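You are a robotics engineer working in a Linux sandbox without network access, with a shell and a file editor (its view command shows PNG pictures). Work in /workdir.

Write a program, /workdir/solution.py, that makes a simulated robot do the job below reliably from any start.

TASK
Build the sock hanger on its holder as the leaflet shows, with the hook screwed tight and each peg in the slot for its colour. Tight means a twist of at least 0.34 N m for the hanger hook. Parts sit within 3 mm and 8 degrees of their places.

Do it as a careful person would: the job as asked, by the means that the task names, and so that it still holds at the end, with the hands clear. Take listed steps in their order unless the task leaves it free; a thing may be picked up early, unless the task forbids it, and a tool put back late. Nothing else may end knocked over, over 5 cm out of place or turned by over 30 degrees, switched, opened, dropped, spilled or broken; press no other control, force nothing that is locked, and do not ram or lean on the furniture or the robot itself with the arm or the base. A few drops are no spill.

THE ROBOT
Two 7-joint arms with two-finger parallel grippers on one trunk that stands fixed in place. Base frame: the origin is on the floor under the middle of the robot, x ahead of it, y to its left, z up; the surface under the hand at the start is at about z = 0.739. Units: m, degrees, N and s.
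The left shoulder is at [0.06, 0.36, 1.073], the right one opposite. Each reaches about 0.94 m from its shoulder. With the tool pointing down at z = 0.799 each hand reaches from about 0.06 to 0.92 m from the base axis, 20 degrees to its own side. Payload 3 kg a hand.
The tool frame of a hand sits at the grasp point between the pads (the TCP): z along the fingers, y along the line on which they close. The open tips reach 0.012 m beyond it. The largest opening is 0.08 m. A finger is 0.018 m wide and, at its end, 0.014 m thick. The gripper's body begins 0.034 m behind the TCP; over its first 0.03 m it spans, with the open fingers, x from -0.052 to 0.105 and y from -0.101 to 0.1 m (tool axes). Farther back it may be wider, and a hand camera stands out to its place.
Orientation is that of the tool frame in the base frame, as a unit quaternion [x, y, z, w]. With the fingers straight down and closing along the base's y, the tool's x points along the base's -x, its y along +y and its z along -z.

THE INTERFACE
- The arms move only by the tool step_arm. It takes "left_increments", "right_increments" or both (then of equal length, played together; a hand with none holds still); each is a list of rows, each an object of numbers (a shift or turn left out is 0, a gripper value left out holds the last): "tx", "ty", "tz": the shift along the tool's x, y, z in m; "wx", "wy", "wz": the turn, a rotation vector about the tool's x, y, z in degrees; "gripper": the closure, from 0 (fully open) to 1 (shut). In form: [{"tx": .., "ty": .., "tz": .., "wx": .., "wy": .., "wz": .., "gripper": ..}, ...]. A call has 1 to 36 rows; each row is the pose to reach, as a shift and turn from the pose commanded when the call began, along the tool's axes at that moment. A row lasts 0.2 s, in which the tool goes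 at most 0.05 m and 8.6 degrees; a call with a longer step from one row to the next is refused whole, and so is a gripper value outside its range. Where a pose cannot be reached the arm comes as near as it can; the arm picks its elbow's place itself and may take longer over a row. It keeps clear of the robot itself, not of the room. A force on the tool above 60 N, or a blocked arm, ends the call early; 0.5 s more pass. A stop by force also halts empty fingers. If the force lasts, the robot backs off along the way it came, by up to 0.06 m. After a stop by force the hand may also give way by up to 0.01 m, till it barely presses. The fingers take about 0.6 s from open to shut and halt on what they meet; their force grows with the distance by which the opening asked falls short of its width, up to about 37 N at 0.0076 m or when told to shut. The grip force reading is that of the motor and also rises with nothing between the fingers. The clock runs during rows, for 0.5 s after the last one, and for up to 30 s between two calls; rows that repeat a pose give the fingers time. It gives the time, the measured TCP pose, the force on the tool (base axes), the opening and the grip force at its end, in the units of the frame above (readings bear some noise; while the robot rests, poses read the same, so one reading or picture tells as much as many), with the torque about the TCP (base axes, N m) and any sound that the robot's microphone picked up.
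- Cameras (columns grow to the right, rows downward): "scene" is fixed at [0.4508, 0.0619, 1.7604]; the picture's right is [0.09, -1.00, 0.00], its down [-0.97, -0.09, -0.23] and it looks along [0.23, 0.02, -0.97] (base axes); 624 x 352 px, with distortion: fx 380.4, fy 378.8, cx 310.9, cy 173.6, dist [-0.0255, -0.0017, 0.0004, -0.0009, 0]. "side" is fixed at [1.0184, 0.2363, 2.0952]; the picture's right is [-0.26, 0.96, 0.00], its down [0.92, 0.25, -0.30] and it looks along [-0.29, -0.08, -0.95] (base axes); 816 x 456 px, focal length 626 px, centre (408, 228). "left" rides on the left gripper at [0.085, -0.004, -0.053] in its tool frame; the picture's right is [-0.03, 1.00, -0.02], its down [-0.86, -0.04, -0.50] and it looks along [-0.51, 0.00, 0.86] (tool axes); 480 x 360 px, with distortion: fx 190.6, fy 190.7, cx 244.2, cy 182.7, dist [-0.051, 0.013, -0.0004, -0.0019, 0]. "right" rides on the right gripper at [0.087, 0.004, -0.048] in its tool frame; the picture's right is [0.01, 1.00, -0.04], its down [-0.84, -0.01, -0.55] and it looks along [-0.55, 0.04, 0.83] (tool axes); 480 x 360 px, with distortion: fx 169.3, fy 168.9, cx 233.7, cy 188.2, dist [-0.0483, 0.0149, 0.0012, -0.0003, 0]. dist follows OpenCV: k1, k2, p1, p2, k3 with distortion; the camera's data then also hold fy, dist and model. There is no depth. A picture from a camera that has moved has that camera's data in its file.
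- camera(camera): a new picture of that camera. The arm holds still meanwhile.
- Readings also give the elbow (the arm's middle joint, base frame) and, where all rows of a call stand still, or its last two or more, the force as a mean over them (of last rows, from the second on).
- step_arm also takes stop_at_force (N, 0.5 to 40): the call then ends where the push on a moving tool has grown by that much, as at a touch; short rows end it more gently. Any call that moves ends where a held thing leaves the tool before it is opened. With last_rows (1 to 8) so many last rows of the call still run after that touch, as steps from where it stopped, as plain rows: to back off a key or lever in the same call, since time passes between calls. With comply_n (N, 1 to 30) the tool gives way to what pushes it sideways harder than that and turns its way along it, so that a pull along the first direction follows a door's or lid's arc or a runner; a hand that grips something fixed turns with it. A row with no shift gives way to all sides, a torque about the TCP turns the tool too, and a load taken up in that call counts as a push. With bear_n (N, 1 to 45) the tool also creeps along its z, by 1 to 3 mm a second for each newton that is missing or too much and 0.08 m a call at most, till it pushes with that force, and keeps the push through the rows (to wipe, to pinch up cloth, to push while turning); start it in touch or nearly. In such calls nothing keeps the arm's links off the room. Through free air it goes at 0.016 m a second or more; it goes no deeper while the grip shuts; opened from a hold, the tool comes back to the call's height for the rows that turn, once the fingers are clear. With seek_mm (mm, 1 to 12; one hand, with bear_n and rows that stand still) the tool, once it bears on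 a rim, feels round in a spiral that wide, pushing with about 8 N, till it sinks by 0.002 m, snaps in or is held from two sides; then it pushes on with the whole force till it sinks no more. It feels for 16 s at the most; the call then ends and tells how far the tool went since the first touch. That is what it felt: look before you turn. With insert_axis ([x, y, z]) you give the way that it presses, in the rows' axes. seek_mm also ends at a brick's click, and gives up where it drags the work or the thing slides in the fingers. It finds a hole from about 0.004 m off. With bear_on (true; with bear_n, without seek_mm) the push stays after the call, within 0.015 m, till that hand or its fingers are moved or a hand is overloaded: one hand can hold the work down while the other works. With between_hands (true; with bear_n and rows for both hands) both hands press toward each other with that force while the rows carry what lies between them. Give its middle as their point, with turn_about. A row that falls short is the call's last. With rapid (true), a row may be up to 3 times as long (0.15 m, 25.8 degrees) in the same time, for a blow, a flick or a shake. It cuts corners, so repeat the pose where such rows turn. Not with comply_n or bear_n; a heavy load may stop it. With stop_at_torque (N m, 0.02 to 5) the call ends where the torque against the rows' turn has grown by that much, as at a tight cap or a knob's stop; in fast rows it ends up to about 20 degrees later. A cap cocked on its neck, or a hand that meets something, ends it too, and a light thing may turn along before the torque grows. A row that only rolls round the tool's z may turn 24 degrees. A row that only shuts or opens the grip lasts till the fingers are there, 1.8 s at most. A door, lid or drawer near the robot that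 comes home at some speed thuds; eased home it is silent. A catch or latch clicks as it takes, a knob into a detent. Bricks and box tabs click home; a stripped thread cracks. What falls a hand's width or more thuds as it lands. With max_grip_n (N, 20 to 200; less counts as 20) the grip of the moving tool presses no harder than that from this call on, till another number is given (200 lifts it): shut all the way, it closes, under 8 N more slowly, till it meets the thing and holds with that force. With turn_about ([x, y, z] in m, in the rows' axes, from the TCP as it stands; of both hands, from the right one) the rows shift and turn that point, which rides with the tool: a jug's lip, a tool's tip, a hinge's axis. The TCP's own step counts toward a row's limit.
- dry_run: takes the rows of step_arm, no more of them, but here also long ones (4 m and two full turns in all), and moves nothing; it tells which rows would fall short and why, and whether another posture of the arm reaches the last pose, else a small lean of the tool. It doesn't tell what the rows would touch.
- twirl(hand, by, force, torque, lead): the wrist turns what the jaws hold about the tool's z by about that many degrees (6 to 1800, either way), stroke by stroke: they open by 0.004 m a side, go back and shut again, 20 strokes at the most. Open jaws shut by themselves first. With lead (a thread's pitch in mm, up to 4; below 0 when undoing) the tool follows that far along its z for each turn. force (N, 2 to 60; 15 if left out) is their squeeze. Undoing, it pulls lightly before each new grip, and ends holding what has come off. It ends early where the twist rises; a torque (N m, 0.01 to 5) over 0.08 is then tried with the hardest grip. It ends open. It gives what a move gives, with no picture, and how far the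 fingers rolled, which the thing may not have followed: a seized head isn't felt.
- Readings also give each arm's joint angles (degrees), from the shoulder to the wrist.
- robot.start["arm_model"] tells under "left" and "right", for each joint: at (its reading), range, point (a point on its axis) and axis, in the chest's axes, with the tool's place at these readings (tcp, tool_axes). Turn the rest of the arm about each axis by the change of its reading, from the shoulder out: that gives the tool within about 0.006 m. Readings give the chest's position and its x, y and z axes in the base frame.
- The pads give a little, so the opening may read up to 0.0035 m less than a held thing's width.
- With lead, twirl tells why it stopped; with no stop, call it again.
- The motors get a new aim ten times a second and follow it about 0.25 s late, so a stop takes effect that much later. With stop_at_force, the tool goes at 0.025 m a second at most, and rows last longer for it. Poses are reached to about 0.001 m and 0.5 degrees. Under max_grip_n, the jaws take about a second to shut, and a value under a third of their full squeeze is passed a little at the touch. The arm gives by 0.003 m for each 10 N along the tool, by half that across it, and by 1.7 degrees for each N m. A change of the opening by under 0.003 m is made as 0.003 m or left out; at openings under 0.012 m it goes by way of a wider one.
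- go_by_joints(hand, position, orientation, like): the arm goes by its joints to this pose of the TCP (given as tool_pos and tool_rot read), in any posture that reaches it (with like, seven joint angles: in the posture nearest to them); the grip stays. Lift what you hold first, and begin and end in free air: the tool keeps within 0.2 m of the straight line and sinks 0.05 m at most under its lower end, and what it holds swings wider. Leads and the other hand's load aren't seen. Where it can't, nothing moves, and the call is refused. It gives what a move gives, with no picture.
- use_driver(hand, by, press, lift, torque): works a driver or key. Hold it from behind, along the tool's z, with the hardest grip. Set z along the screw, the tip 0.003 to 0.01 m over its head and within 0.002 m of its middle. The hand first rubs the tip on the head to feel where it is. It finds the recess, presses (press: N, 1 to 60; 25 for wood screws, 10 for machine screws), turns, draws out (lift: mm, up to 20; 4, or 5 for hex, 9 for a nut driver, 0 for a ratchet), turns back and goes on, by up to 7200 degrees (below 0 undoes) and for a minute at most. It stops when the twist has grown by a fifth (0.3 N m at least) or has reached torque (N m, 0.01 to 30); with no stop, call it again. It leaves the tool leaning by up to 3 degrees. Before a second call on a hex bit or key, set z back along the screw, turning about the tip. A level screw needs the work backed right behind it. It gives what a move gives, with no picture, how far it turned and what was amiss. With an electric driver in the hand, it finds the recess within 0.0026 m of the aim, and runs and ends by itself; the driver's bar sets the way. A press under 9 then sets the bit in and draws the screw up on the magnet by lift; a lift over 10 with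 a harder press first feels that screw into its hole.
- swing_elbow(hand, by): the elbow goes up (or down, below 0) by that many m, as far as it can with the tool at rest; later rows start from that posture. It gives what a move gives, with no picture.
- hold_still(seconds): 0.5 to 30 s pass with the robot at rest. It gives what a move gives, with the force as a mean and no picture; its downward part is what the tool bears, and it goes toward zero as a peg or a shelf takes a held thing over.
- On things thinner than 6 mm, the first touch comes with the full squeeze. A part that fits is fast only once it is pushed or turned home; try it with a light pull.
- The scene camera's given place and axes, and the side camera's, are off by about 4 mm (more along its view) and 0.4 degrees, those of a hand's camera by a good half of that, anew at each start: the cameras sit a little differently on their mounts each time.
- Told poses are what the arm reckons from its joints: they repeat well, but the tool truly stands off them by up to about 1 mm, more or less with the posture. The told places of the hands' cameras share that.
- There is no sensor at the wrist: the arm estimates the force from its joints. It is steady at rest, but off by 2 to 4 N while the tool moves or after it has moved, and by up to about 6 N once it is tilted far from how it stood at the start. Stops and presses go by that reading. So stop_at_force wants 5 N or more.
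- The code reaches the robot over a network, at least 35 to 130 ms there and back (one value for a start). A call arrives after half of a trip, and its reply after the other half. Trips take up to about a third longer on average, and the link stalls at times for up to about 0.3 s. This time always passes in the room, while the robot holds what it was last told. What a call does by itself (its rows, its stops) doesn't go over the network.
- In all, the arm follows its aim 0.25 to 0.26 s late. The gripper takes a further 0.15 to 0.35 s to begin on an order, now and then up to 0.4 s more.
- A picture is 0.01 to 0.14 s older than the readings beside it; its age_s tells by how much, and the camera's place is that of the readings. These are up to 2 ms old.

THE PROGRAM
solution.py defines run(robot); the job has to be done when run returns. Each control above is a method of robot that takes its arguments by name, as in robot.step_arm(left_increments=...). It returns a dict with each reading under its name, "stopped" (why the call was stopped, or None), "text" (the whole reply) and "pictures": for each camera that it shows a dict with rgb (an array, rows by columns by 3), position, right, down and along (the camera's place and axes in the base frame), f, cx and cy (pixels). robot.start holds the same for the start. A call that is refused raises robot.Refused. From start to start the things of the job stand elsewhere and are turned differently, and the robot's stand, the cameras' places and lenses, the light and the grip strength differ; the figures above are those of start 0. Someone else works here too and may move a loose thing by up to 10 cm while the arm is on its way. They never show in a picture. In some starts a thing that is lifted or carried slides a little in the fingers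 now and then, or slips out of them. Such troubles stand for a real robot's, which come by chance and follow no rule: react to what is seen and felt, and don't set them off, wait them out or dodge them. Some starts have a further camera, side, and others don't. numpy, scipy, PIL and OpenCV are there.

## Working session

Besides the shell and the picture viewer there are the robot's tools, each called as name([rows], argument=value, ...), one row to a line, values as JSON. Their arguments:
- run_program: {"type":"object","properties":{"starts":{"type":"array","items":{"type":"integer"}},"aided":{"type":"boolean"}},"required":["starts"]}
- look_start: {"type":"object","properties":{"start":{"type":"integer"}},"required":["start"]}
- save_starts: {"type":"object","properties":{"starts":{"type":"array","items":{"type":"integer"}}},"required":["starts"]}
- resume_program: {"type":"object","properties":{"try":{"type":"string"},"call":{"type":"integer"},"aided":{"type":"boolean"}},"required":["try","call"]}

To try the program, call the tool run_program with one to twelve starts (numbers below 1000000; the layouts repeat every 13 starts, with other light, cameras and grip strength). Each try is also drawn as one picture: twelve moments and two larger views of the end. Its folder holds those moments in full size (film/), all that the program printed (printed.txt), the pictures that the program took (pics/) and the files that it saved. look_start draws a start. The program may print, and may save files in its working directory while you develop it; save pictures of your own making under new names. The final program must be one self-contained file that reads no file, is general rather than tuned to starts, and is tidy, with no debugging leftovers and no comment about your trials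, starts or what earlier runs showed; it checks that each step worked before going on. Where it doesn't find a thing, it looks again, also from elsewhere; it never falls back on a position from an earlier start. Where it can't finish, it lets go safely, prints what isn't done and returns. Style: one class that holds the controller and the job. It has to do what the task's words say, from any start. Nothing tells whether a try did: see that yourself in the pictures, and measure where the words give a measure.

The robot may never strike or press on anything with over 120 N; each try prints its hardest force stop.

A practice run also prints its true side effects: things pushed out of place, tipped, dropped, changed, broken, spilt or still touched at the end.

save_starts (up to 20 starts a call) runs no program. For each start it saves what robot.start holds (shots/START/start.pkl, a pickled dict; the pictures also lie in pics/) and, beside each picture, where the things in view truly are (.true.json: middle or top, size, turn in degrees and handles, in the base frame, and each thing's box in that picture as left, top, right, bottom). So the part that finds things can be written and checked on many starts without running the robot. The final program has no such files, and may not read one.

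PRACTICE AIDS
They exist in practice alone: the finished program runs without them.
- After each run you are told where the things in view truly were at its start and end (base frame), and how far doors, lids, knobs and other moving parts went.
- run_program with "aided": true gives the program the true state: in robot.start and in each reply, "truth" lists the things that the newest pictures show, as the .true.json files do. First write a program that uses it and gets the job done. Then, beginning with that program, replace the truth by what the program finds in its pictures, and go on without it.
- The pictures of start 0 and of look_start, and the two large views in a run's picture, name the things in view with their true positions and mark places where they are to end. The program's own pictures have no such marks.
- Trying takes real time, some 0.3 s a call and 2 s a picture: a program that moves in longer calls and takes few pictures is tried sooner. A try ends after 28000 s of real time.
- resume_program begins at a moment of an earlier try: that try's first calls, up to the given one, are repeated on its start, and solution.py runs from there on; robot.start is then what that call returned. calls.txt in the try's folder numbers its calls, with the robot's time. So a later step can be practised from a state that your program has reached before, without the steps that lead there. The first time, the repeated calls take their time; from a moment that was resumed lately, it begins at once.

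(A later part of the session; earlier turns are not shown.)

View /workdir/tmp/a.png

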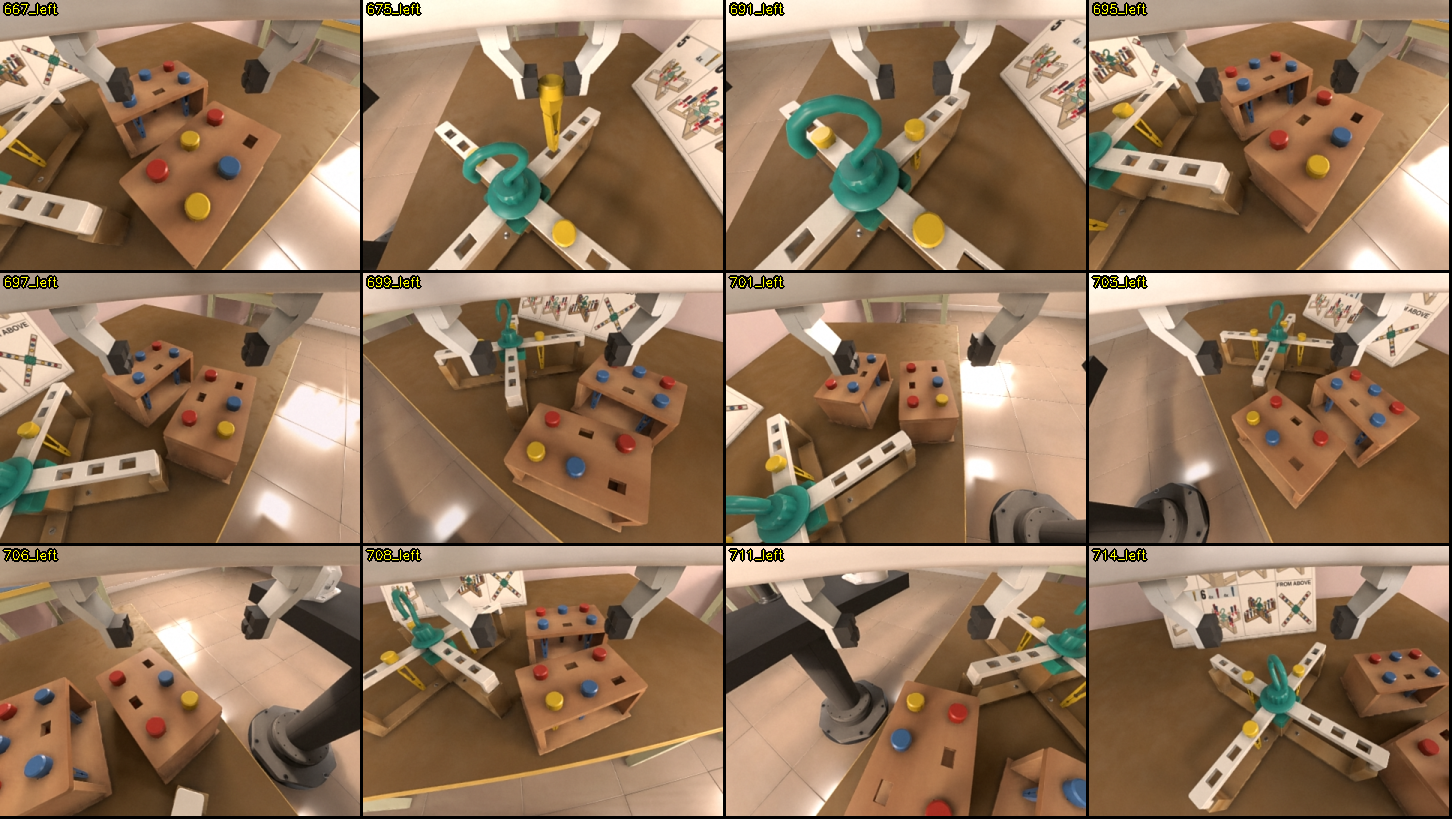

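run_program(starts=[54,59,63,62,64,65,66,67], aided=true)

```text
start 54: the program ran to its end; ended at 350 s after 138 calls; force stops 0; side effects: none; picture: runs/032_start54/film.png
truly, at the start (base frame, m): hanger hub middle [0.923, 0.543, 0.763], turned 104.0 degrees; hanger arm middle [0.65, 0.357, 0.748], turned 82.0 degrees; hanger arm middle [0.772, 0.506, 0.748], turned -87.0 degrees; hanger arm middle [0.576, 0.253, 0.748], turned -40.0 degrees; hanger arm middle [0.702, 0.337, 0.748], turned 81.0 degrees; hanger peg middle [0.588, -0.095, 0.784], turned 95.0 degrees; hanger peg middle [0.637, -0.135, 0.784], turned 95.0 degrees; hanger peg middle [0.751, -0.102, 0.784], turned 57.0 degrees; hanger peg middle [0.634, -0.091, 0.784], turned 95.0 degrees; hanger peg middle [0.813, -0.09, 0.784], turned 57.0 degrees; hanger peg middle [0.592, -0.138, 0.784], turned 93.0 degrees; hanger peg middle [0.789, -0.126, 0.784], turned -123.0 degrees; hanger peg middle [0.765, -0.163, 0.784], turned 57.0 degrees; hanger peg middle [0.641, -0.178, 0.784], turned 95.0 degrees; hanger peg middle [0.727, -0.138, 0.784], turned 57.0 degrees; hanger peg middle [0.596, -0.182, 0.784], turned 95.0 degrees
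truly, at the end (base frame, m): hanger hub middle [0.724, 0.164, 0.814], turned 50.0 degrees; hanger arm middle [0.776, 0.225, 0.815], turned 49.0 degrees; hanger arm middle [0.785, 0.111, 0.815], turned -41.0 degrees; hanger arm middle [0.576, 0.253, 0.748], turned -40.0 degrees; hanger arm middle [0.662, 0.216, 0.815], turned 140.0 degrees; hanger peg middle [0.588, -0.095, 0.784], turned 95.0 degrees; hanger peg middle [0.637, -0.135, 0.784], turned 95.0 degrees; hanger peg middle [0.751, -0.102, 0.784], turned 57.0 degrees; hanger peg middle [0.634, -0.091, 0.784], turned 95.0 degrees; hanger peg middle [0.813, -0.09, 0.784], turned 57.0 degrees; hanger peg middle [0.592, -0.138, 0.784], turned 93.0 degrees; hanger peg middle [0.789, -0.126, 0.784], turned -123.0 degrees; hanger peg middle [0.765, -0.163, 0.784], turned 57.0 degrees; hanger peg middle [0.641, -0.178, 0.784], turned 95.0 degrees; hanger peg middle [0.727, -0.138, 0.784], turned 57.0 degrees; hanger peg middle [0.596, -0.182, 0.784], turned 95.0 degrees
The hanger isn't finished: no white arm can be brought to its seat. Parts not in place: arm 3, hook, yellow peg of arm 1, yellow peg of arm 2, yellow peg of arm 3, yellow peg of arm 4, blue peg of arm 1, blue peg of arm 2, blue peg of arm 3, blue peg of arm 4, red peg of arm 1, red peg of arm 2, red peg of arm 3, red peg of arm 4.

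start 59: the program ran to its end; ended at 1781 s after 1068 calls; force stops 0; side effects: none; picture: runs/032_start59/film.png
truly, at the start (base frame, m): hanger hub middle [0.537, 0.441, 0.758], turned -81.0 degrees; hanger arm middle [0.792, 0.353, 0.744], turned -4.0 degrees; hanger arm middle [0.716, 0.426, 0.744], turned 21.0 degrees; hanger arm middle [0.641, 0.146, 0.744], turned 40.0 degrees; hanger arm middle [0.871, 0.477, 0.744], turned -28.0 degrees; hanger peg middle [0.616, -0.078, 0.779], turned 108.0 degrees; hanger peg middle [0.643, -0.159, 0.779], turned 108.0 degrees; hanger peg middle [0.773, -0.113, 0.779], turned 92.0 degrees; hanger peg middle [0.672, -0.104, 0.779], turned 108.0 degrees; hanger peg middle [0.776, -0.156, 0.779], turned 94.0 degrees; hanger peg middle [0.629, -0.118, 0.779], turned 108.0 degrees; hanger peg middle [0.818, -0.11, 0.779], turned -87.0 degrees; hanger peg middle [0.77, -0.07, 0.779], turned 95.0 degrees; hanger peg middle [0.686, -0.145, 0.779], turned 108.0 degrees; hanger peg middle [0.815, -0.067, 0.779], turned -88.0 degrees; hanger peg middle [0.659, -0.063, 0.779], turned 108.0 degrees
truly, at the end (base frame, m): hanger hub middle [0.741, 0.116, 0.809], turned 142.0 degrees; hanger arm middle [0.791, 0.179, 0.81], turned 52.0 degrees; hanger arm middle [0.691, 0.053, 0.81], turned -129.0 degrees; hanger arm middle [0.678, 0.166, 0.81], turned 142.0 degrees; hanger arm middle [0.805, 0.067, 0.81], turned -38.0 degrees; hanger peg middle [0.705, 0.071, 0.84], turned 141.0 degrees; hanger peg middle [0.787, 0.08, 0.792], turned 143.0 degrees; hanger peg middle [0.696, 0.152, 0.792], turned 139.0 degrees; hanger peg middle [0.777, 0.162, 0.792], turned -128.0 degrees; hanger peg middle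 [0.685, 0.046, 0.792], turned 51.0 degrees; hanger peg middle [0.797, 0.187, 0.792], turned 52.0 degrees; hanger peg middle [0.671, 0.172, 0.792], turned -37.0 degrees; hanger peg middle [0.813, 0.061, 0.792], turned 143.0 degrees; hanger peg middle [0.838, 0.041, 0.792], turned 140.0 degrees; hanger peg middle [0.646, 0.192, 0.792], turned -40.0 degrees; hanger peg middle [0.816, 0.212, 0.792], turned 52.0 degrees

start 63: the program ran to its end; ended at 1162 s after 729 calls; force stops 0; side effects: none; picture: runs/032_start63/film.png
truly, at the start (base frame, m): hanger hub middle [0.889, 0.288, 0.766], turned 89.0 degrees; hanger arm middle [0.684, -0.07, 0.751], turned 43.0 degrees; hanger arm middle [0.688, 0.132, 0.751], turned -95.0 degrees; hanger arm middle [0.871, -0.064, 0.751], turned 18.0 degrees; hanger arm middle [0.588, 0.045, 0.751], turned -90.0 degrees; hanger peg middle [0.593, -0.258, 0.787], turned 74.0 degrees; hanger peg middle [0.625, -0.312, 0.787], turned 74.0 degrees; hanger peg middle [0.815, -0.384, 0.787], turned 59.0 degrees; hanger peg middle [0.637, -0.27, 0.787], turned 74.0 degrees; hanger peg middle [0.754, -0.398, 0.787], turned 59.0 degrees; hanger peg middle [0.581, -0.299, 0.787], turned 74.0 degrees; hanger peg middle [0.798, -0.323, 0.787], turned 59.0 degrees; hanger peg middle [0.776, -0.36, 0.787], turned 59.0 degrees; hanger peg middle [0.613, -0.354, 0.787], turned 74.0 degrees; hanger peg middle [0.793, -0.421, 0.787], turned 59.0 degrees; hanger peg middle [0.569, -0.341, 0.787], turned 74.0 degrees
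truly, at the end (base frame, m): hanger hub middle [0.729, -0.073, 0.817], turned 40.0 degrees; hanger arm middle [0.679, -0.009, 0.818], turned 128.0 degrees; hanger arm middle [0.669, -0.128, 0.818], turned -137.0 degrees; hanger arm middle [0.785, -0.132, 0.818], turned -46.0 degrees; hanger arm middle [0.789, -0.017, 0.818], turned 43.0 degrees; hanger peg middle [0.686, -0.112, 0.799], turned 42.0 degrees; hanger peg middle [0.693, -0.027, 0.799], turned 128.0 degrees; hanger peg middle [0.773, -0.033, 0.799], turned 43.0 degrees; hanger peg middle [0.769, -0.116, 0.799], turned -44.0 degrees; hanger peg middle [0.791, -0.139, 0.799], turned 134.0 degrees; hanger peg middle [0.673, -0.002, 0.799], turned -52.0 degrees; hanger peg middle [0.662, -0.134, 0.799], turned 44.0 degrees; hanger peg middle [0.817, -0.235, 0.747], turned -24.0 degrees; hanger peg middle [0.613, -0.354, 0.787], turned 74.0 degrees; hanger peg middle [0.792, -0.42, 0.787], turned 60.0 degrees; hanger peg middle [0.569, -0.341, 0.787], turned 74.0 degrees
The hanger isn't finished: no blue peg can be brought to its seat. Parts not in place: blue peg of arm 1, red peg of arm 1, red peg of arm 2, red peg of arm 3, red peg of arm 4.

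start 62: the program ran to its end; ended at 1086 s after 462 calls; force stops 0; side effects: sh arm2 on the floor; picture: runs/032_start62/film.png
truly, at the start (base frame, m): hanger hub middle [0.759, 0.237, 0.773], turned 10.0 degrees; hanger arm middle [0.634, 0.24, 0.758], turned 73.0 degrees; hanger arm middle [0.918, 0.14, 0.758], turned 96.0 degrees; hanger arm middle [0.622, 0.107, 0.758], turned 175.0 degrees; hanger arm middle [0.834, 0.042, 0.758], turned -32.0 degrees; hanger peg middle [0.624, -0.279, 0.794], turned -97.0 degrees; hanger peg middle [0.621, -0.323, 0.794], turned 86.0 degrees; hanger peg middle [0.766, -0.317, 0.794], turned 60.0 degrees; hanger peg middle [0.67, -0.282, 0.794], turned 86.0 degrees; hanger peg middle [0.788, -0.279, 0.794], turned 60.0 degrees; hanger peg middle [0.664, -0.37, 0.794], turned 86.0 degrees; hanger peg middle [0.81, -0.241, 0.794], turned 60.0 degrees; hanger peg middle [0.85, -0.264, 0.794], turned 60.0 degrees; hanger peg middle [0.667, -0.326, 0.794], turned 86.0 degrees; hanger peg middle [0.806, -0.34, 0.794], turned 60.0 degrees; hanger peg middle [0.618, -0.367, 0.794], turned 89.0 degrees
truly, at the end (base frame, m): hanger hub middle [0.733, -0.033, 0.825], turned 40.0 degrees; hanger arm middle [0.679, 0.029, 0.826], turned 131.0 degrees; hanger arm middle [0.521, 0.21, 0.017], turned -23.0 degrees; hanger arm middle [0.785, -0.097, 0.826], turned -51.0 degrees; hanger arm middle [0.795, 0.021, 0.826], turned 41.0 degrees; hanger peg middle [0.624, -0.279, 0.794], turned -97.0 degrees; hanger peg middle [0.621, -0.323, 0.794], turned 86.0 degrees; hanger peg middle [0.766, -0.317, 0.794], turned 60.0 degrees; hanger peg middle [0.67, -0.282, 0.794], turned 86.0 degrees; hanger peg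 middle [0.788, -0.279, 0.794], turned 60.0 degrees; hanger peg middle [0.664, -0.37, 0.794], turned 86.0 degrees; hanger peg middle [0.81, -0.241, 0.794], turned 60.0 degrees; hanger peg middle [0.85, -0.264, 0.794], turned 60.0 degrees; hanger peg middle [0.667, -0.326, 0.794], turned 86.0 degrees; hanger peg middle [0.806, -0.34, 0.794], turned 60.0 degrees; hanger peg middle [0.618, -0.367, 0.794], turned 89.0 degrees
The hanger isn't finished: no white arm can be brought to its seat. Parts not in place: arm 3, hook, yellow peg of arm 1, yellow peg of arm 2, yellow peg of arm 3, yellow peg of arm 4, blue peg of arm 1, blue peg of arm 2, blue peg of arm 3, blue peg of arm 4, red peg of arm 1, red peg of arm 2, red peg of arm 3, red peg of arm 4.

start 64: the program ran to its end; ended at 1440 s after 851 calls; force stops 0; side effects: none; picture: runs/032_start64/film.png
truly, at the start (base frame, m): hanger hub middle [0.783, -0.118, 0.763], turned 97.0 degrees; hanger arm middle [0.596, 0.189, 0.747], turned -89.0 degrees; hanger arm middle [0.901, 0.245, 0.747], turned 146.0 degrees; hanger arm middle [0.883, 0.369, 0.747], turned -156.0 degrees; hanger arm middle [0.672, -0.065, 0.747], turned 121.0 degrees; hanger peg middle [0.813, -0.317, 0.785], turned 96.0 degrees; hanger peg middle [0.679, -0.313, 0.785], turned 93.0 degrees; hanger peg middle [0.854, -0.222, 0.785], turned 98.0 degrees; hanger peg middle [0.806, -0.226, 0.785], turned 96.0 degrees; hanger peg middle [0.676, -0.268, 0.785], turned 92.0 degrees; hanger peg middle [0.681, -0.359, 0.785], turned 93.0 degrees; hanger peg middle [0.86, -0.313, 0.785], turned 94.0 degrees; hanger peg middle [0.726, -0.311, 0.785], turned -83.0 degrees; hanger peg middle [0.729, -0.356, 0.785],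 turned 93.0 degrees; hanger peg middle [0.857, -0.268, 0.785], turned 94.0 degrees; hanger peg middle [0.81, -0.271, 0.785], turned -86.0 degrees
truly, at the end (base frame, m): hanger hub middle [0.763, -0.009, 0.816], turned 48.0 degrees; hanger arm middle [0.827, -0.066, 0.817], turned -42.0 degrees; hanger arm middle [0.82, 0.054, 0.817], turned 48.0 degrees; hanger arm middle [0.706, -0.072, 0.817], turned -132.0 degrees; hanger arm middle [0.701, 0.048, 0.817], turned 137.0 degrees; hanger peg middle [0.804, 0.036, 0.798], turned 48.0 degrees; hanger peg middle [0.722, -0.055, 0.798], turned -132.0 degrees; hanger peg middle [0.809, -0.05, 0.798], turned 142.0 degrees; hanger peg middle [0.718, 0.032, 0.798], turned 139.0 degrees; hanger peg middle [0.827, 0.061, 0.798], turned 47.0 degrees; hanger peg middle [0.699, -0.08, 0.798], turned 48.0 degrees; hanger peg middle [0.834, -0.073, 0.798], turned 140.0 degrees; hanger peg middle [0.693, 0.055, 0.798], turned 139.0 degrees; hanger peg middle [0.849, 0.086, 0.798], turned -132.0 degrees; hanger peg middle [0.86, -0.095, 0.798], turned 137.0 degrees; hanger peg middle [0.677, -0.105, 0.798], turned -131.0 degrees

start 65: the program ran to its end; ended at 1236 s after 799 calls; force stops 0; side effects: none; picture: runs/032_start65/film.png
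truly, at the start (base frame, m): hanger hub middle [0.749, 0.234, 0.765], turned -135.0 degrees; hanger arm middle [0.534, 0.34, 0.75], turned -63.0 degrees; hanger arm middle [0.686, 0.351, 0.75], turned -71.0 degrees; hanger arm middle [0.811, 0.422, 0.75], turned -56.0 degrees; hanger arm middle [0.625, 0.178, 0.75], turned 76.0 degrees; hanger peg middle [0.604, -0.134, 0.786], turned 95.0 degrees; hanger peg middle [0.652, -0.173, 0.786], turned 95.0 degrees; hanger peg middle [0.814, -0.14, 0.786], turned 97.0 degrees; hanger peg middle [0.645, -0.087, 0.786], turned -86.0 degrees; hanger peg middle [0.853, -0.091, 0.786], turned 97.0 degrees; hanger peg middle [0.6, -0.091, 0.786], turned 95.0 degrees; hanger peg middle [0.803, -0.054, 0.786], turned 97.0 degrees; hanger peg middle [0.859, -0.134, 0.786], turned 97.0 degrees; hanger peg middle [0.649, -0.13, 0.786], turned 95.0 degrees; hanger peg middle [0.848, -0.048, 0.786], turned -79.0 degrees; hanger peg middle [0.608, -0.177, 0.786], turned 92.0 degrees
truly, at the end (base frame, m): hanger hub middle [0.705, 0.101, 0.815], turned 140.0 degrees; hanger arm middle [0.653, 0.039, 0.817], turned -130.0 degrees; hanger arm middle [0.643, 0.153, 0.817], turned 139.0 degrees; hanger arm middle [0.767, 0.049, 0.817], turned -40.0 degrees; hanger arm middle [0.757, 0.163, 0.817], turned 50.0 degrees; hanger peg middle [0.742, 0.145, 0.798], turned -131.0 degrees; hanger peg middle [0.668, 0.057, 0.798], turned -130.0 degrees; hanger peg middle [0.66, 0.138, 0.798], turned 139.0 degrees; hanger peg middle [0.749, 0.063, 0.798], turned -40.0 degrees; hanger peg middle [0.774, 0.043, 0.798], turned 140.0 degrees; hanger peg middle [0.763, 0.17, 0.798], turned 50.0 degrees; hanger peg middle [0.636, 0.159, 0.798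], turned 140.0 degrees; hanger peg middle [0.647, 0.032, 0.798], turned 50.0 degrees; hanger peg middle [0.783, 0.194, 0.798], turned 51.0 degrees; hanger peg middle [0.798, 0.022, 0.798], turned -38.0 degrees; hanger peg middle [0.612, 0.18, 0.798], turned 137.0 degrees

start 66: the program ran to its end; ended at 1526 s after 957 calls; force stops 0; side effects: none; picture: runs/032_start66/film.png
truly, at the start (base frame, m): hanger hub middle [0.57, 0.006, 0.759], turned -115.0 degrees; hanger arm middle [0.604, 0.226, 0.744], turned 10.0 degrees; hanger arm middle [0.73, 0.341, 0.744], turned -104.0 degrees; hanger arm middle [0.593, 0.365, 0.744], turned 54.0 degrees; hanger arm middle [0.758, 0.108, 0.744], turned -86.0 degrees; hanger peg middle [0.629, -0.137, 0.781], turned 108.0 degrees; hanger peg middle [0.702, -0.208, 0.781], turned 108.0 degrees; hanger peg middle [0.784, -0.134, 0.781], turned 104.0 degrees; hanger peg middle [0.657, -0.223, 0.781], turned 108.0 degrees; hanger peg middle [0.806, -0.221, 0.781], turned 104.0 degrees; hanger peg middle [0.643, -0.18, 0.781], turned 108.0 degrees; hanger peg middle [0.84, -0.166, 0.781], turned 104.0 degrees; hanger peg middle [0.795, -0.178, 0.781], turned 104.0 degrees; hanger peg middle [0.688, -0.165, 0.781], turned 108.0 degrees; hanger peg middle [0.83, -0.123, 0.781], turned 104.0 degrees; hanger peg middle [0.674, -0.123, 0.781], turned 108.0 degrees
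truly, at the end (base frame, m): hanger hub middle [0.712, 0.039, 0.812], turned -41.0 degrees; hanger arm middle [0.768, 0.102, 0.814], turned 48.0 degrees; hanger arm middle [0.776, -0.016, 0.814], turned -40.0 degrees; hanger arm middle [0.649, 0.093, 0.814], turned 140.0 degrees; hanger arm middle [0.658, -0.025, 0.814], turned -130.0 degrees; hanger peg middle [0.759, -0.001, 0.794], turned 140.0 degrees; hanger peg middle [0.667, 0.078, 0.794], turned 140.0 degrees; hanger peg middle [0.673, -0.007, 0.794], turned 50.0 degrees; hanger peg middle [0.753, 0.085, 0.794], turned 49.0 degrees; hanger peg middle [0.641, 0.1, 0.794], turned -40.0 degrees; hanger peg middle [0.775, 0.109, 0.794], turned 49.0 degrees; hanger peg middle [0.784, -0.022, 0.794], turned 139.0 degrees; hanger peg middle [0.651, -0.033, 0.794], turned 50.0 degrees; hanger peg middle [0.63, -0.058, 0.794], turned 50.0 degrees; hanger peg middle [0.616, 0.121, 0.794], turned 140.0 degrees; hanger peg middle [0.797, 0.134, 0.794], turned 49.0 degrees

start 67: the program ran to its end; ended at 297 s after 141 calls; force stops 0; side effects: none; picture: runs/032_start67/film.png
truly, at the start (base frame, m): hanger hub middle [0.924, 0.542, 0.763], turned 104.0 degrees; hanger arm middle [0.65, 0.357, 0.748], turned 82.0 degrees; hanger arm middle [0.772, 0.506, 0.748], turned -87.0 degrees; hanger arm middle [0.576, 0.253, 0.748], turned -40.0 degrees; hanger arm middle [0.702, 0.337, 0.748], turned 81.0 degrees; hanger peg middle [0.588, -0.095, 0.784], turned 95.0 degrees; hanger peg middle [0.637, -0.135, 0.784], turned 95.0 degrees; hanger peg middle [0.751, -0.102, 0.784], turned 57.0 degrees; hanger peg middle [0.634, -0.091, 0.784], turned 95.0 degrees; hanger peg middle [0.813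, -0.09, 0.784], turned 57.0 degrees; hanger peg middle [0.592, -0.139, 0.784], turned 93.0 degrees; hanger peg middle [0.789, -0.126, 0.784], turned -123.0 degrees; hanger peg middle [0.765, -0.163, 0.784], turned 57.0 degrees; hanger peg middle [0.641, -0.178, 0.784], turned 95.0 degrees; hanger peg middle [0.727, -0.138, 0.784], turned 57.0 degrees; hanger peg middle [0.596, -0.182, 0.784], turned 95.0 degrees
truly, at the end (base frame, m): hanger hub middle [0.724, 0.163, 0.814], turned 50.0 degrees; hanger arm middle [0.663, 0.216, 0.815], turned 139.0 degrees; hanger arm middle [0.671, 0.102, 0.815], turned -131.0 degrees; hanger arm middle [0.576, 0.253, 0.748], turned -40.0 degrees; hanger arm middle [0.777, 0.224, 0.815], turned 49.0 degrees; hanger peg middle [0.588, -0.095, 0.784], turned 95.0 degrees; hanger peg middle [0.637, -0.135, 0.784], turned 95.0 degrees; hanger peg middle [0.751, -0.102, 0.784], turned 57.0 degrees; hanger peg middle [0.634, -0.091, 0.784], turned 95.0 degrees; hanger peg middle [0.813, -0.09, 0.784], turned 57.0 degrees; hanger peg middle [0.592, -0.139, 0.784], turned 93.0 degrees; hanger peg middle [0.789, -0.126, 0.784], turned -123.0 degrees; hanger peg middle [0.765, -0.163, 0.784], turned 57.0 degrees; hanger peg middle [0.641, -0.178, 0.784], turned 95.0 degrees; hanger peg middle [0.727, -0.138, 0.784], turned 57.0 degrees; hanger peg middle [0.596, -0.182, 0.784], turned 95.0 degrees
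The hanger isn't finished: no white arm can be brought to its seat. Parts not in place: arm 4, hook, yellow peg of arm 1, yellow peg of arm 2, yellow peg of arm 3, yellow peg of arm 4, blue peg of arm 1, blue peg of arm 2, blue peg of arm 3, blue peg of arm 4, red peg of arm 1, red peg of arm 2, red peg of arm 3, red peg of arm 4.
```

```bash
cd /workdir && dev/st runs/032_*; for s in 54 67; do grep -n "next_move\|make_room\|search" runs/032_start$s/log.txt | cut -c1-200 | tail -12; done
```

```text
_start54 huL45> S@14 huL0 feel arL1 arL0 arL0 feel
_start59 hoL56t94> S@14 huL0 arL2 arL0 arL0 arL0 hoL17t108> hoL0 !con:524 !con:541 S@40 hoL0 peR6 peL4 peL3 !con:1087 !con:1102 S@63 !con:1118 peL15 feel push feel push feel !sit:1319 S@75 peL3 !con:1386 !con:1401 S@84 peL3 peL7 push feel push feel push feel peR6 peR1 peL0 peR5 peL5 peR2 peL0 !con:2120 !con:2135 S@119 !con:2151 peL0 swin swin swin swin swin swin swin
_start62 arL34> S@14 arL46> !pic:192 arL46> !con:208 !con:225 S@23 arL68t88> S@29 huL1 feel arL20t90> arR7t90 !con:476 !con:492 S@42 LOST arR6 !sit:843 S@88 arL0 arL4 arR43t176> arL27t180> arL13t90> !con:1104 !con:1119 S@105 arR10t90 S@114
_start63 arL8> huL4 arR14 arR12 arR3 arL2 arL0 hoL15t95> hoR0 !con:523 !con:541 S@38 hoR0 peR3 peR3 peR2 peR2 peR3 SLIP !tra:1270 !del:1271 S@68 peR1 push peR1 peR1
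_start64 huR12 arL18> arL5 !sit:282 S@25 arL7 arL6 arL5 arL4 !con:510 !con:527 S@43 arL8 hoL18t95> hoL4 peR10 push peR6 peR2 peR2 peL10 !con:1306 peR6 peR1 peR0 peR13 push peR6 peR1 peR0 swin swin swin
_start65 huL2 arL6 arL1 arL1 arL0 !con:331 hoL13t94> hoL0 peR4 peL4 peR3 peL3 peR11 push peR6 peR5 peL0 peR8 push peR3 peL0 peL0 swin swin swin swin
_start66 huR0 arL7 arL7 arL1 arL0 hoL50t93> !pic:362 hoL50t94> !con:389 !con:406 S@33 hoL58t107> S@40 arL5 hoL16t108> hoL0 peL4 peL3 peR3 push peR2 peR5 peL2 peR1 push peR0 push peR4 peR4 peL1 push peR0 swin swin swin swin
_start67 huL45> S@14 huL1 arL1 arL0 arL0 !con:368
170:    =search True cpu5.7
175:  next_move [hub]
176:  =next_move move[0.0 left hub/teal(788.3 346.5 736.4|y155.5 t0.0) grip(0.0 0.0 27.2|y-0.0 t180.0) end(724.0 163.0 787.0|y139.8 t0.0) final=hub] cpu7.3
247:  next_move [4]
248:  =next_move move[0.7 left arm/white(702.2 336.2 736.5|y81.5 t0.0) grip(-19.8 0.0 21.4|y-0.0 t180.0) end(662.1 215.3 804.0|y139.6 t0.0) final=arm 2] cpu8.7
302:  next_move [3]
303:  =next_move move[0.0 left arm/white(772.5 505.8 736.5|y-87.3 t0.0) grip(-19.8 0.0 21.4|y180.0 t180.0) end(785.9 109.7 804.0|y-40.9 t0.0) final=arm 4] cpu15.2
357:  next_move [arm 1,arm 3]
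358:  =next_move move[0.0 left arm/white(650.2 355.8 736.5|y81.8 t0.0) grip(-19.8 0.0 21.4|y-0.0 t180.0) end(777.8 223.8 804.0|y48.9 t0.0) final=arm 1] cpu12.3
421:  next_move [arm 3]
422:  =next_move None cpu12.2
423:  make_room arm
170:    =search True cpu5.9
175:  next_move [hub]
176:  =next_move move[0.7 left hub/teal(789.6 343.8 737.1|y154.2 t0.0) grip(0.0 0.0 27.2|y-0.0 t180.0) end(724.0 163.6 787.5|y139.8 t0.0) final=hub] 
238:  next_move [4]
239:  =next_move move[0.7 left arm/white(701.9 336.8 737.0|y81.4 t0.0) grip(-19.8 0.0 21.3|y-0.0 t180.0) end(777.6 224.7 804.5|y49.3 t0.0) final=arm 1] cpu4.6
302:  next_move [3]
303:  =next_move move[0.0 left arm/white(650.2 356.3 737.0|y81.9 t0.0) grip(-19.8 0.0 21.3|y-0.0 t180.0) end(662.8 216.3 804.5|y139.1 t0.0) final=arm 2] cpu3.9
357:  next_move [arm 3,arm 4]
358:  =next_move move[0.0 left arm/white(772.1 506.4 737.0|y-87.2 t0.0) grip(-19.8 0.0 21.3|y180.0 t180.0) end(671.2 101.8 804.5|y-131.1 t0.0) final=arm 3] cpu3.4
433:  next_move [arm 4]
434:  =next_move None cpu6.3
435:  make_room arm
```

```bash
cd /workdir && sed -n 1,28p src/p5_plan.py; sed -n 53,277p src/p5_plan.py
```

```text
# ----------------------------------------------------------------- reach and clearance

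def posture(hand, tools):
    """Roughly how an arm with its elbow up stands for each of the tool poses."""
    axes, shoulder = tools[..., :3, :3], SHOULDER * (1, SIDES[hand], 1)
    flange = tools[..., :3, 3] - WRIST_BACK * axes[..., 2]
    home = unit((shoulder - flange) * (1, 1, 0))
    offset = unit(np.einsum("...i,...ij->...j", home, axes) * (1, 1, 0))
    wrist = flange + WRIST_OFFSET * np.einsum("...ij,...j->...i", axes, offset)
    stretch = np.linalg.norm(shoulder - wrist, axis=-1)
    corner = np.arccos(np.clip((FOREARM ** 2 + stretch ** 2 - UPPER_ARM ** 2) / (2 * FOREARM * stretch), -1, 1))
    rise = np.arcsin((shoulder - wrist)[..., 2] / stretch)
    slope = np.arctan2(-axes[..., 2, 2], -(home * axes[..., 2]).sum(-1))
    roll = SIDES[hand] * np.degrees(np.arctan2(offset[..., 1], offset[..., 0]))
    return Record(shoulder=shoulder, wrist=wrist, stretch=stretch, roll=wrapped(roll - ROLL_MIDDLE),
                  bend=np.degrees(slope - corner - rise) - 12,
                  sideways=np.degrees(np.arcsin(np.abs(np.cross(home, axes[..., 2])[..., 2]).clip(0, 1))))


def strain(hand, tools):
    """How awkward tool poses are for an arm; infinite where it can't take them."""
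    arm = posture(hand, tools)
    lean = np.degrees(np.arccos(-tools[..., 2, 2].clip(-1, 1)))
    roll_left = ROLL_RANGE - np.abs(arm.roll) - 0.4 * arm.sideways
    cost = lean / 15 + 4 * ramp(arm.stretch, 0.685, 0.717) + ramp(roll_left, 90, 0) + 2 * ramp(arm.bend, 5, -30)
    return np.where((arm.stretch < 0.717) & (roll_left > 8) & (arm.bend > -30), cost, np.inf)


def surface_points(boxes, spacing):
    points = []
    for low, high in boxes:
        steps = [np.linspace(a, b, int((b - a) / spacing) + 2) for a, b in zip(low, high)]
        grid = np.array(list(product(*steps)))
        points.append(grid[((grid == low) | (grid == high)).any(1)])
    return np.vstack(points)


@lru_cache(maxsize=None)
def hand_points():
    """Points on a shut hand in its tool frame, how they move as it opens, and the room to keep under them."""
    fingers = surface_points(finger_boxes(0.01 * MM), 7 * MM)
    body = np.vstack([surface_points(MM * np.array(HAND_FRONT), 10 * MM),
                      surface_points(MM * np.array(HAND_BACK), 25 * MM)])
    points, counts = np.vstack([fingers, body]), (len(fingers), len(body))
    return points, np.sign(points[:, 1]) * np.repeat((0.5, 0), counts), MM * np.repeat((0.5, 5), counts)


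@lru_cache(maxsize=None)
def part_points(kind):
    shape = model(kind)
    return np.vstack([shape.corners, shape.points[::3]])


def cells_of(points):
    return (points[..., :2] - AREA[0]) / MM


def relief(parts, table, scale):
    """Height maps of the table with the parts on it, which are widened by each of the margins."""
    heights = np.full(np.int32(cells_of(AREA[1])), table, np.float32)
    pieces = [piece for part in parts for piece in np.split(
        apply(part.pose, scale * model(part.kind).corners), model(part.kind).piece_ends)]
    for piece in sorted(pieces, key=lambda piece: piece[:, 2].max()):
        hull = cv2.convexHull(np.int32(16 * cells_of(piece)[:, ::-1]))
        cv2.fillConvexPoly(heights, hull, piece[:, 2].max(), shift=4)
    maps = []
    for more in np.diff([0, *MARGIN_COSTS]):
        heights = cv2.dilate(heights, cv2.getStructuringElement(cv2.MORPH_ELLIPSE, (2 * int(more) + 1,) * 2))
        maps.append(heights)
    return np.array(maps)


def depth_in(heights, points):
    """How far points lie under a height map, or under each of several."""
    cells = np.int32(cells_of(points) + 0.5).clip(0, np.array(heights.shape[-2:]) - 1)
    return heights[..., cells[..., 0], cells[..., 1]] - points[..., 2]


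def placed(poses, points):
    return points @ poses[:, :3, :3].transpose(0, 2, 1) + poses[:, None, :3, 3]


def lift_needed(hand, tools, openings, heights):
    """How far each tool pose has to go up for hand and forearm to clear a height map."""
    points, spread, room = hand_points()
    points = placed(tools, points) + spread[:, None] * np.reshape(openings, (-1, 1, 1)) * tools[:, None, :3, 1]
    arm = posture(hand, tools)
    disc = 0.035 * np.array(list(product(range(-2, 3), range(-2, 3), [-2])))
    forearm = [(arm.wrist + back * unit(arm.shoulder - arm.wrist))[:, None] + disc for back in (0.0, 0.13)]
    return np.maximum((depth_in(heights, points) + room).max(-1), depth_in(heights, np.hstack(forearm)).max(-1))


def pose_costs(hand, tools, openings, maps):
    """The strain of tool poses plus a price for little room; infinite where they can't be taken."""
    costs, openings = np.full(len(tools), np.inf), np.broadcast_to(openings, len(tools))
    level = (np.abs(tools[:, 2, 1]) < 0.38) & (tools[:, 2, 2] < -0.2)
    costs[level] = np.maximum(strain(hand, tools[level]), strain(hand, shift(0.08 * Z) @ tools[level]))
    possible = np.flatnonzero(np.isfinite(costs))
    for first in range(0, len(possible), 40):
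        some = possible[first:first + 40]
        touching = lift_needed(hand, tools[some], openings[some], maps) > 0
        costs[some] += np.where(touching.T, list(MARGIN_COSTS.values()), 0).max(1)
    return costs + 10 * np.abs(tools[:, 2, 1])


def way_free(part, scale, roofs, walls, centre):
    """The shift, away from the centre if it can be, that brings a part out from under other things, or None."""
    points = apply(part.pose, scale * part_points(part.kind)) + DRAG_HEIGHT * Z
    outward = heading(points.mean(0) - centre)
    for length, angle in sorted(product(range(0, 150, 10), range(-120, 121, 15)), key=lambda way: way[0] + abs(way[1]) / 2):
        way = length * MM * turn(Z, outward + angle)[:3, 0]
        if depth_in(roofs, points + way).max() < 0:
            blocked = [np.sum(depth_in(walls, points + share * way) > 0) for share in np.linspace(0, 1, 20)]
            if max(blocked) == blocked[0]:
                return way + 4 * MM * unit(way)
    return None


# -------------------------------------------------------------------------------- grips

def faces_of(kind):
    """The sides from which a part can be taken, in mm.

    Each has a frame (z outward, y along the closing line), its height in that frame, the part's width,
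    the slack of the open fingers, the places along x and the depths for the pads, and the tool's pitches.
    """
    s, wide = SIZE, range(-60, 61, 15)
    if kind == "hub":
        half = (s.hub_top - s.hub_bottom) / 2
        return [(turn(Z, yaw) @ shift((s.hub_top - half) * Z) @ turn(Y, side), s.hub / 2 if side % 180 else half,
                 s.hub, 16, (0,) if side % 180 else (0, -14, 14), (14, 8), wide)
                for yaw, side in product(range(0, 360, 90), repeat=2) if yaw < 180]
    if kind == "arm":
        across = s.arm_top - s.arm_bottom, s.arm_width
        return [(shift((s.arm_top - across[0] / 2) * Z - 20 * X) @ turn(X, 90 * side), across[side % 2] / 2,
                 across[1 - side % 2], 15, (-15, 20, 55) if side else range(-15, 76, 15), (13, 7.5),
                 wide if side else range(-60, 61, 10)) for side in range(4)]
    if kind == "hook":
        ring = shift(s.ring_at * Z)
        return ([(ring @ turn(Y, angle), s.ring, s.wire, 19, (0,), (13,), (-30, 0, 30)) for angle in range(-105, 121, 15)]
                + [(ring @ turn(Z, yaw) @ turn(Y, 90), s.wire / 2, 2 * s.ring + s.wire, 16, (0,), (13, 10, 8),
                    range(-40, 41, 5)) for yaw in (90, 270)])
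    heads = [shift(s.head_height / 2 * Z) @ turn(Z, yaw) for yaw in range(0, 360, 15)]
    return ([(head, s.head_height / 2, s.head - 1, 9, (0,), (9.3,), range(-40, 41, 10)) for head in heads[:12]]
            + [(head @ turn(Y, 90), s.head / 2, s.head - 1, 12, (0,), (16.5,), range(-60, 61, 5)) for head in heads])


def grip_set(poses, widths, openings, prices):
    return Record(poses=np.array(poses), widths=np.array(widths), openings=np.array(openings), prices=np.array(prices))


@lru_cache(maxsize=None)
def firm_grips(kind, scale):
    """The grips in which a part lies flat between the pads: tool poses in its frame, widths, openings and prices."""
    options, points = [], scale * part_points(kind)
    for frame, top, width, slack, places, depths, pitches in faces_of(kind):
        boxes = np.vstack([finger_boxes(MM * (scale * width + 3)), grown(MM * np.array(HAND_FRONT + HAND_BACK), 3 * MM)])
        for x, depth, yaw, pitch in product(places, depths, (0, 180), pitches):
            grip = scaled(frame, scale * MM) @ dipped(pointing_down(MM * (scale * (x * X + top * Z) - depth * Z), yaw, pitch))
            local = apply(inverse(grip), points)[:, None]
            if not ((local > boxes[:, 0]) & (local < boxes[:, 1])).all(-1).any():
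                options.append((grip, scale * MM * width, MM * (scale * width + slack), abs(x) / 20 + (depth < depths[0])))
    return grip_set(*zip(*options))


def rough_grips(part, scale):
    """Grips that only get some of a part between the fingers, enough to bring it to a free spot; no width is known."""
    options, lowest = [], lowest_of(part, scale)
    heights = relief([part], lowest - 0.1, scale)[1]
    leans = np.array([dipped(pointing_down(0 * Z, yaw, pitch) @ turn(X, roll))
                      for yaw, pitch, roll in product(range(0, 360, 15), range(-60, 61, 15), (0, -15, 15))])
    for point, opening in product(apply(part.pose, scale * MM * np.array(SPINE[part.kind])), (0.024, 0.044, 0.076)):
        tools = shift([*point[:2], max(point[2] - 7 * MM, lowest + MM)]) @ leans
        fingers = placed(tools, surface_points(finger_boxes(opening), 7 * MM))
        options += [(inverse(part.pose) @ tool, np.nan, opening, 50 * opening + 30 * gap(tool, part.pose)[0])
                    for tool in tools[depth_in(heights, fingers).max(1) < 0]]
    return grip_set(*zip(*options))


def dipped(tool):
    """The pose in which the lowest corner of the pads is as high as the given tool point."""
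    return shift(MM * (np.abs(tool[2, :3]) @ (9, 20, 12)) * Z) @ tool


def ways_in(kind):
    """The poses, in the frame of its place, in which a part may be let go; a peg may stand proud at first."""
    count = 12 if kind == "hook" else SYMMETRY[kind]
    heights = (0, 9 * MM, 14 * MM, PUSH_FIT_LENGTH) if kind == "peg" else (0,)
    return [shift(height * Z) @ turn(Z, 360 * n / count) for height in heights for n in range(count)]


def free_spots(part, maps, ground, centre, scale):
    """Poses on free spots of the table round the centre in which a part can be put down on its way."""
    room = cv2.distanceTransform(ground & (maps[0] < centre[2] + MM), cv2.DIST_L2, 3)
    spots = level_grid(centre[2], 0.01).reshape(-1, 3)
    merits = depth_in(room, spots * (1, 1, 0)).clip(0, 100) - 120 * np.linalg.norm(spots - centre, axis=1)
    poses, points, resting = [], scale * part_points(part.kind), ways_to_rest(part, scale)
    for hand in HANDS * 3:
        in_reach = np.linalg.norm((spots - SHOULDER * (1, SIDES[hand], 1))[:, :2], axis=1) < 0.73
        best = spots[np.where(in_reach, merits, -np.inf).argmax()]
        poses += [shift(best) @ turn(Z, yaw) @ pose for yaw, pose in product(range(0, 360, 30), resting)]
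        merits[np.linalg.norm(spots - best, axis=1) < 0.1] = -np.inf
    return [pose for pose in poses if depth_in(room, apply(pose, points) * (1, 1, 0)).min() > 15]


def ways_to_rest(part, scale):
    """Poses over the origin in which to put a part down: about as it lies, upright, and on the way to upright."""
    poses = [scaled(pose, scale) for pose in rests(part.kind)]
    nearest = min((twin for pose in poses for twin in twins(part.kind, pose)), key=lambda pose: tilt_between(pose, part.pose))
    if part.kind == "peg" or nearest[2, 2] > 0.999:
        return [nearest]
    return [nearest] + [pose for pose in poses if pose[2, 2] > 0.7 or part.kind != "hook" and abs(pose[2, 0]) > 0.999]


def ways_down(part, rest, scale):
    """The poses, in the frame of a resting pose, from which a part tips into it when let go."""
    corners, ups, ways = scale * model(part.kind).corners, [rest[2, :3]], []
    if 3 < tilt_between(rest, part.pose) < tilt_between(ways_to_rest(part, scale)[0], part.pose) + 1:
        ups.append(part.pose[2, :3])
    if part.kind == "hook" and rest[2, 2] > 0.999:
        ups += [apply(turn(Z, yaw) @ turn(Y, 30), Z) for yaw in range(0, 360, 90)]
    for up in ups:
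        pivot = corners[np.argmin(corners @ up)]
        tilt = turn(unit(np.cross(up, ups[0])), angle_between(up, ups[0]))
        ways.append(shift(pivot + np.min((corners - pivot) @ ups[0]) * ups[0]) @ tilt @ shift(-pivot))
    return ways


def lowest_of(part, scale):
    return apply(part.pose, scale * model(part.kind).corners)[:, 2].min()


def holding_costs(poses, grips, maps):
    """Costs by pose of the part, hand and grip."""
    return np.reshape([[pose_costs(hand, pose @ grips.poses, grips.openings, maps) + grips.prices / 2 for hand in HANDS]
                       for pose in poses], (-1, len(HANDS), len(grips.poses)))


def ending_costs(ends, grips, maps):
    """Holding costs for pairs of a place and a way in, plus a price for letting go short of the place."""
    costs = holding_costs([pose_of(place) @ way for place, way in ends], grips, maps)
    return costs + np.reshape([300 * np.linalg.norm(way[:3, 3]) for _, way in ends], (-1, 1, 1))


def fitting_costs(kind, ends, grips):
    """Pegs are best held from above and across their slot; the hook along its axis, for a long first stroke."""
    if kind != "hook":
        off_axis = np.linalg.norm(grips.poses[:, :2, 3], axis=1) > MM
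        return (kind == "peg") * (3 * REGRIP_COST * off_axis + 1.5 * np.abs(grips.poses[:, 0, 1]))
    tools = np.reshape([pose_of(place) @ way for place, way in ends], (-1, 1, 4, 4)) @ grips.poses
    costs = np.stack([np.abs(SIDES[hand] * posture(hand, tools).roll - 90) / 40 for hand in HANDS], 1)
    return np.where((grips.poses[:, 2, 2] < -0.999) & (np.abs(grips.poses[:, 0, 3]) < MM), costs, np.inf)
```

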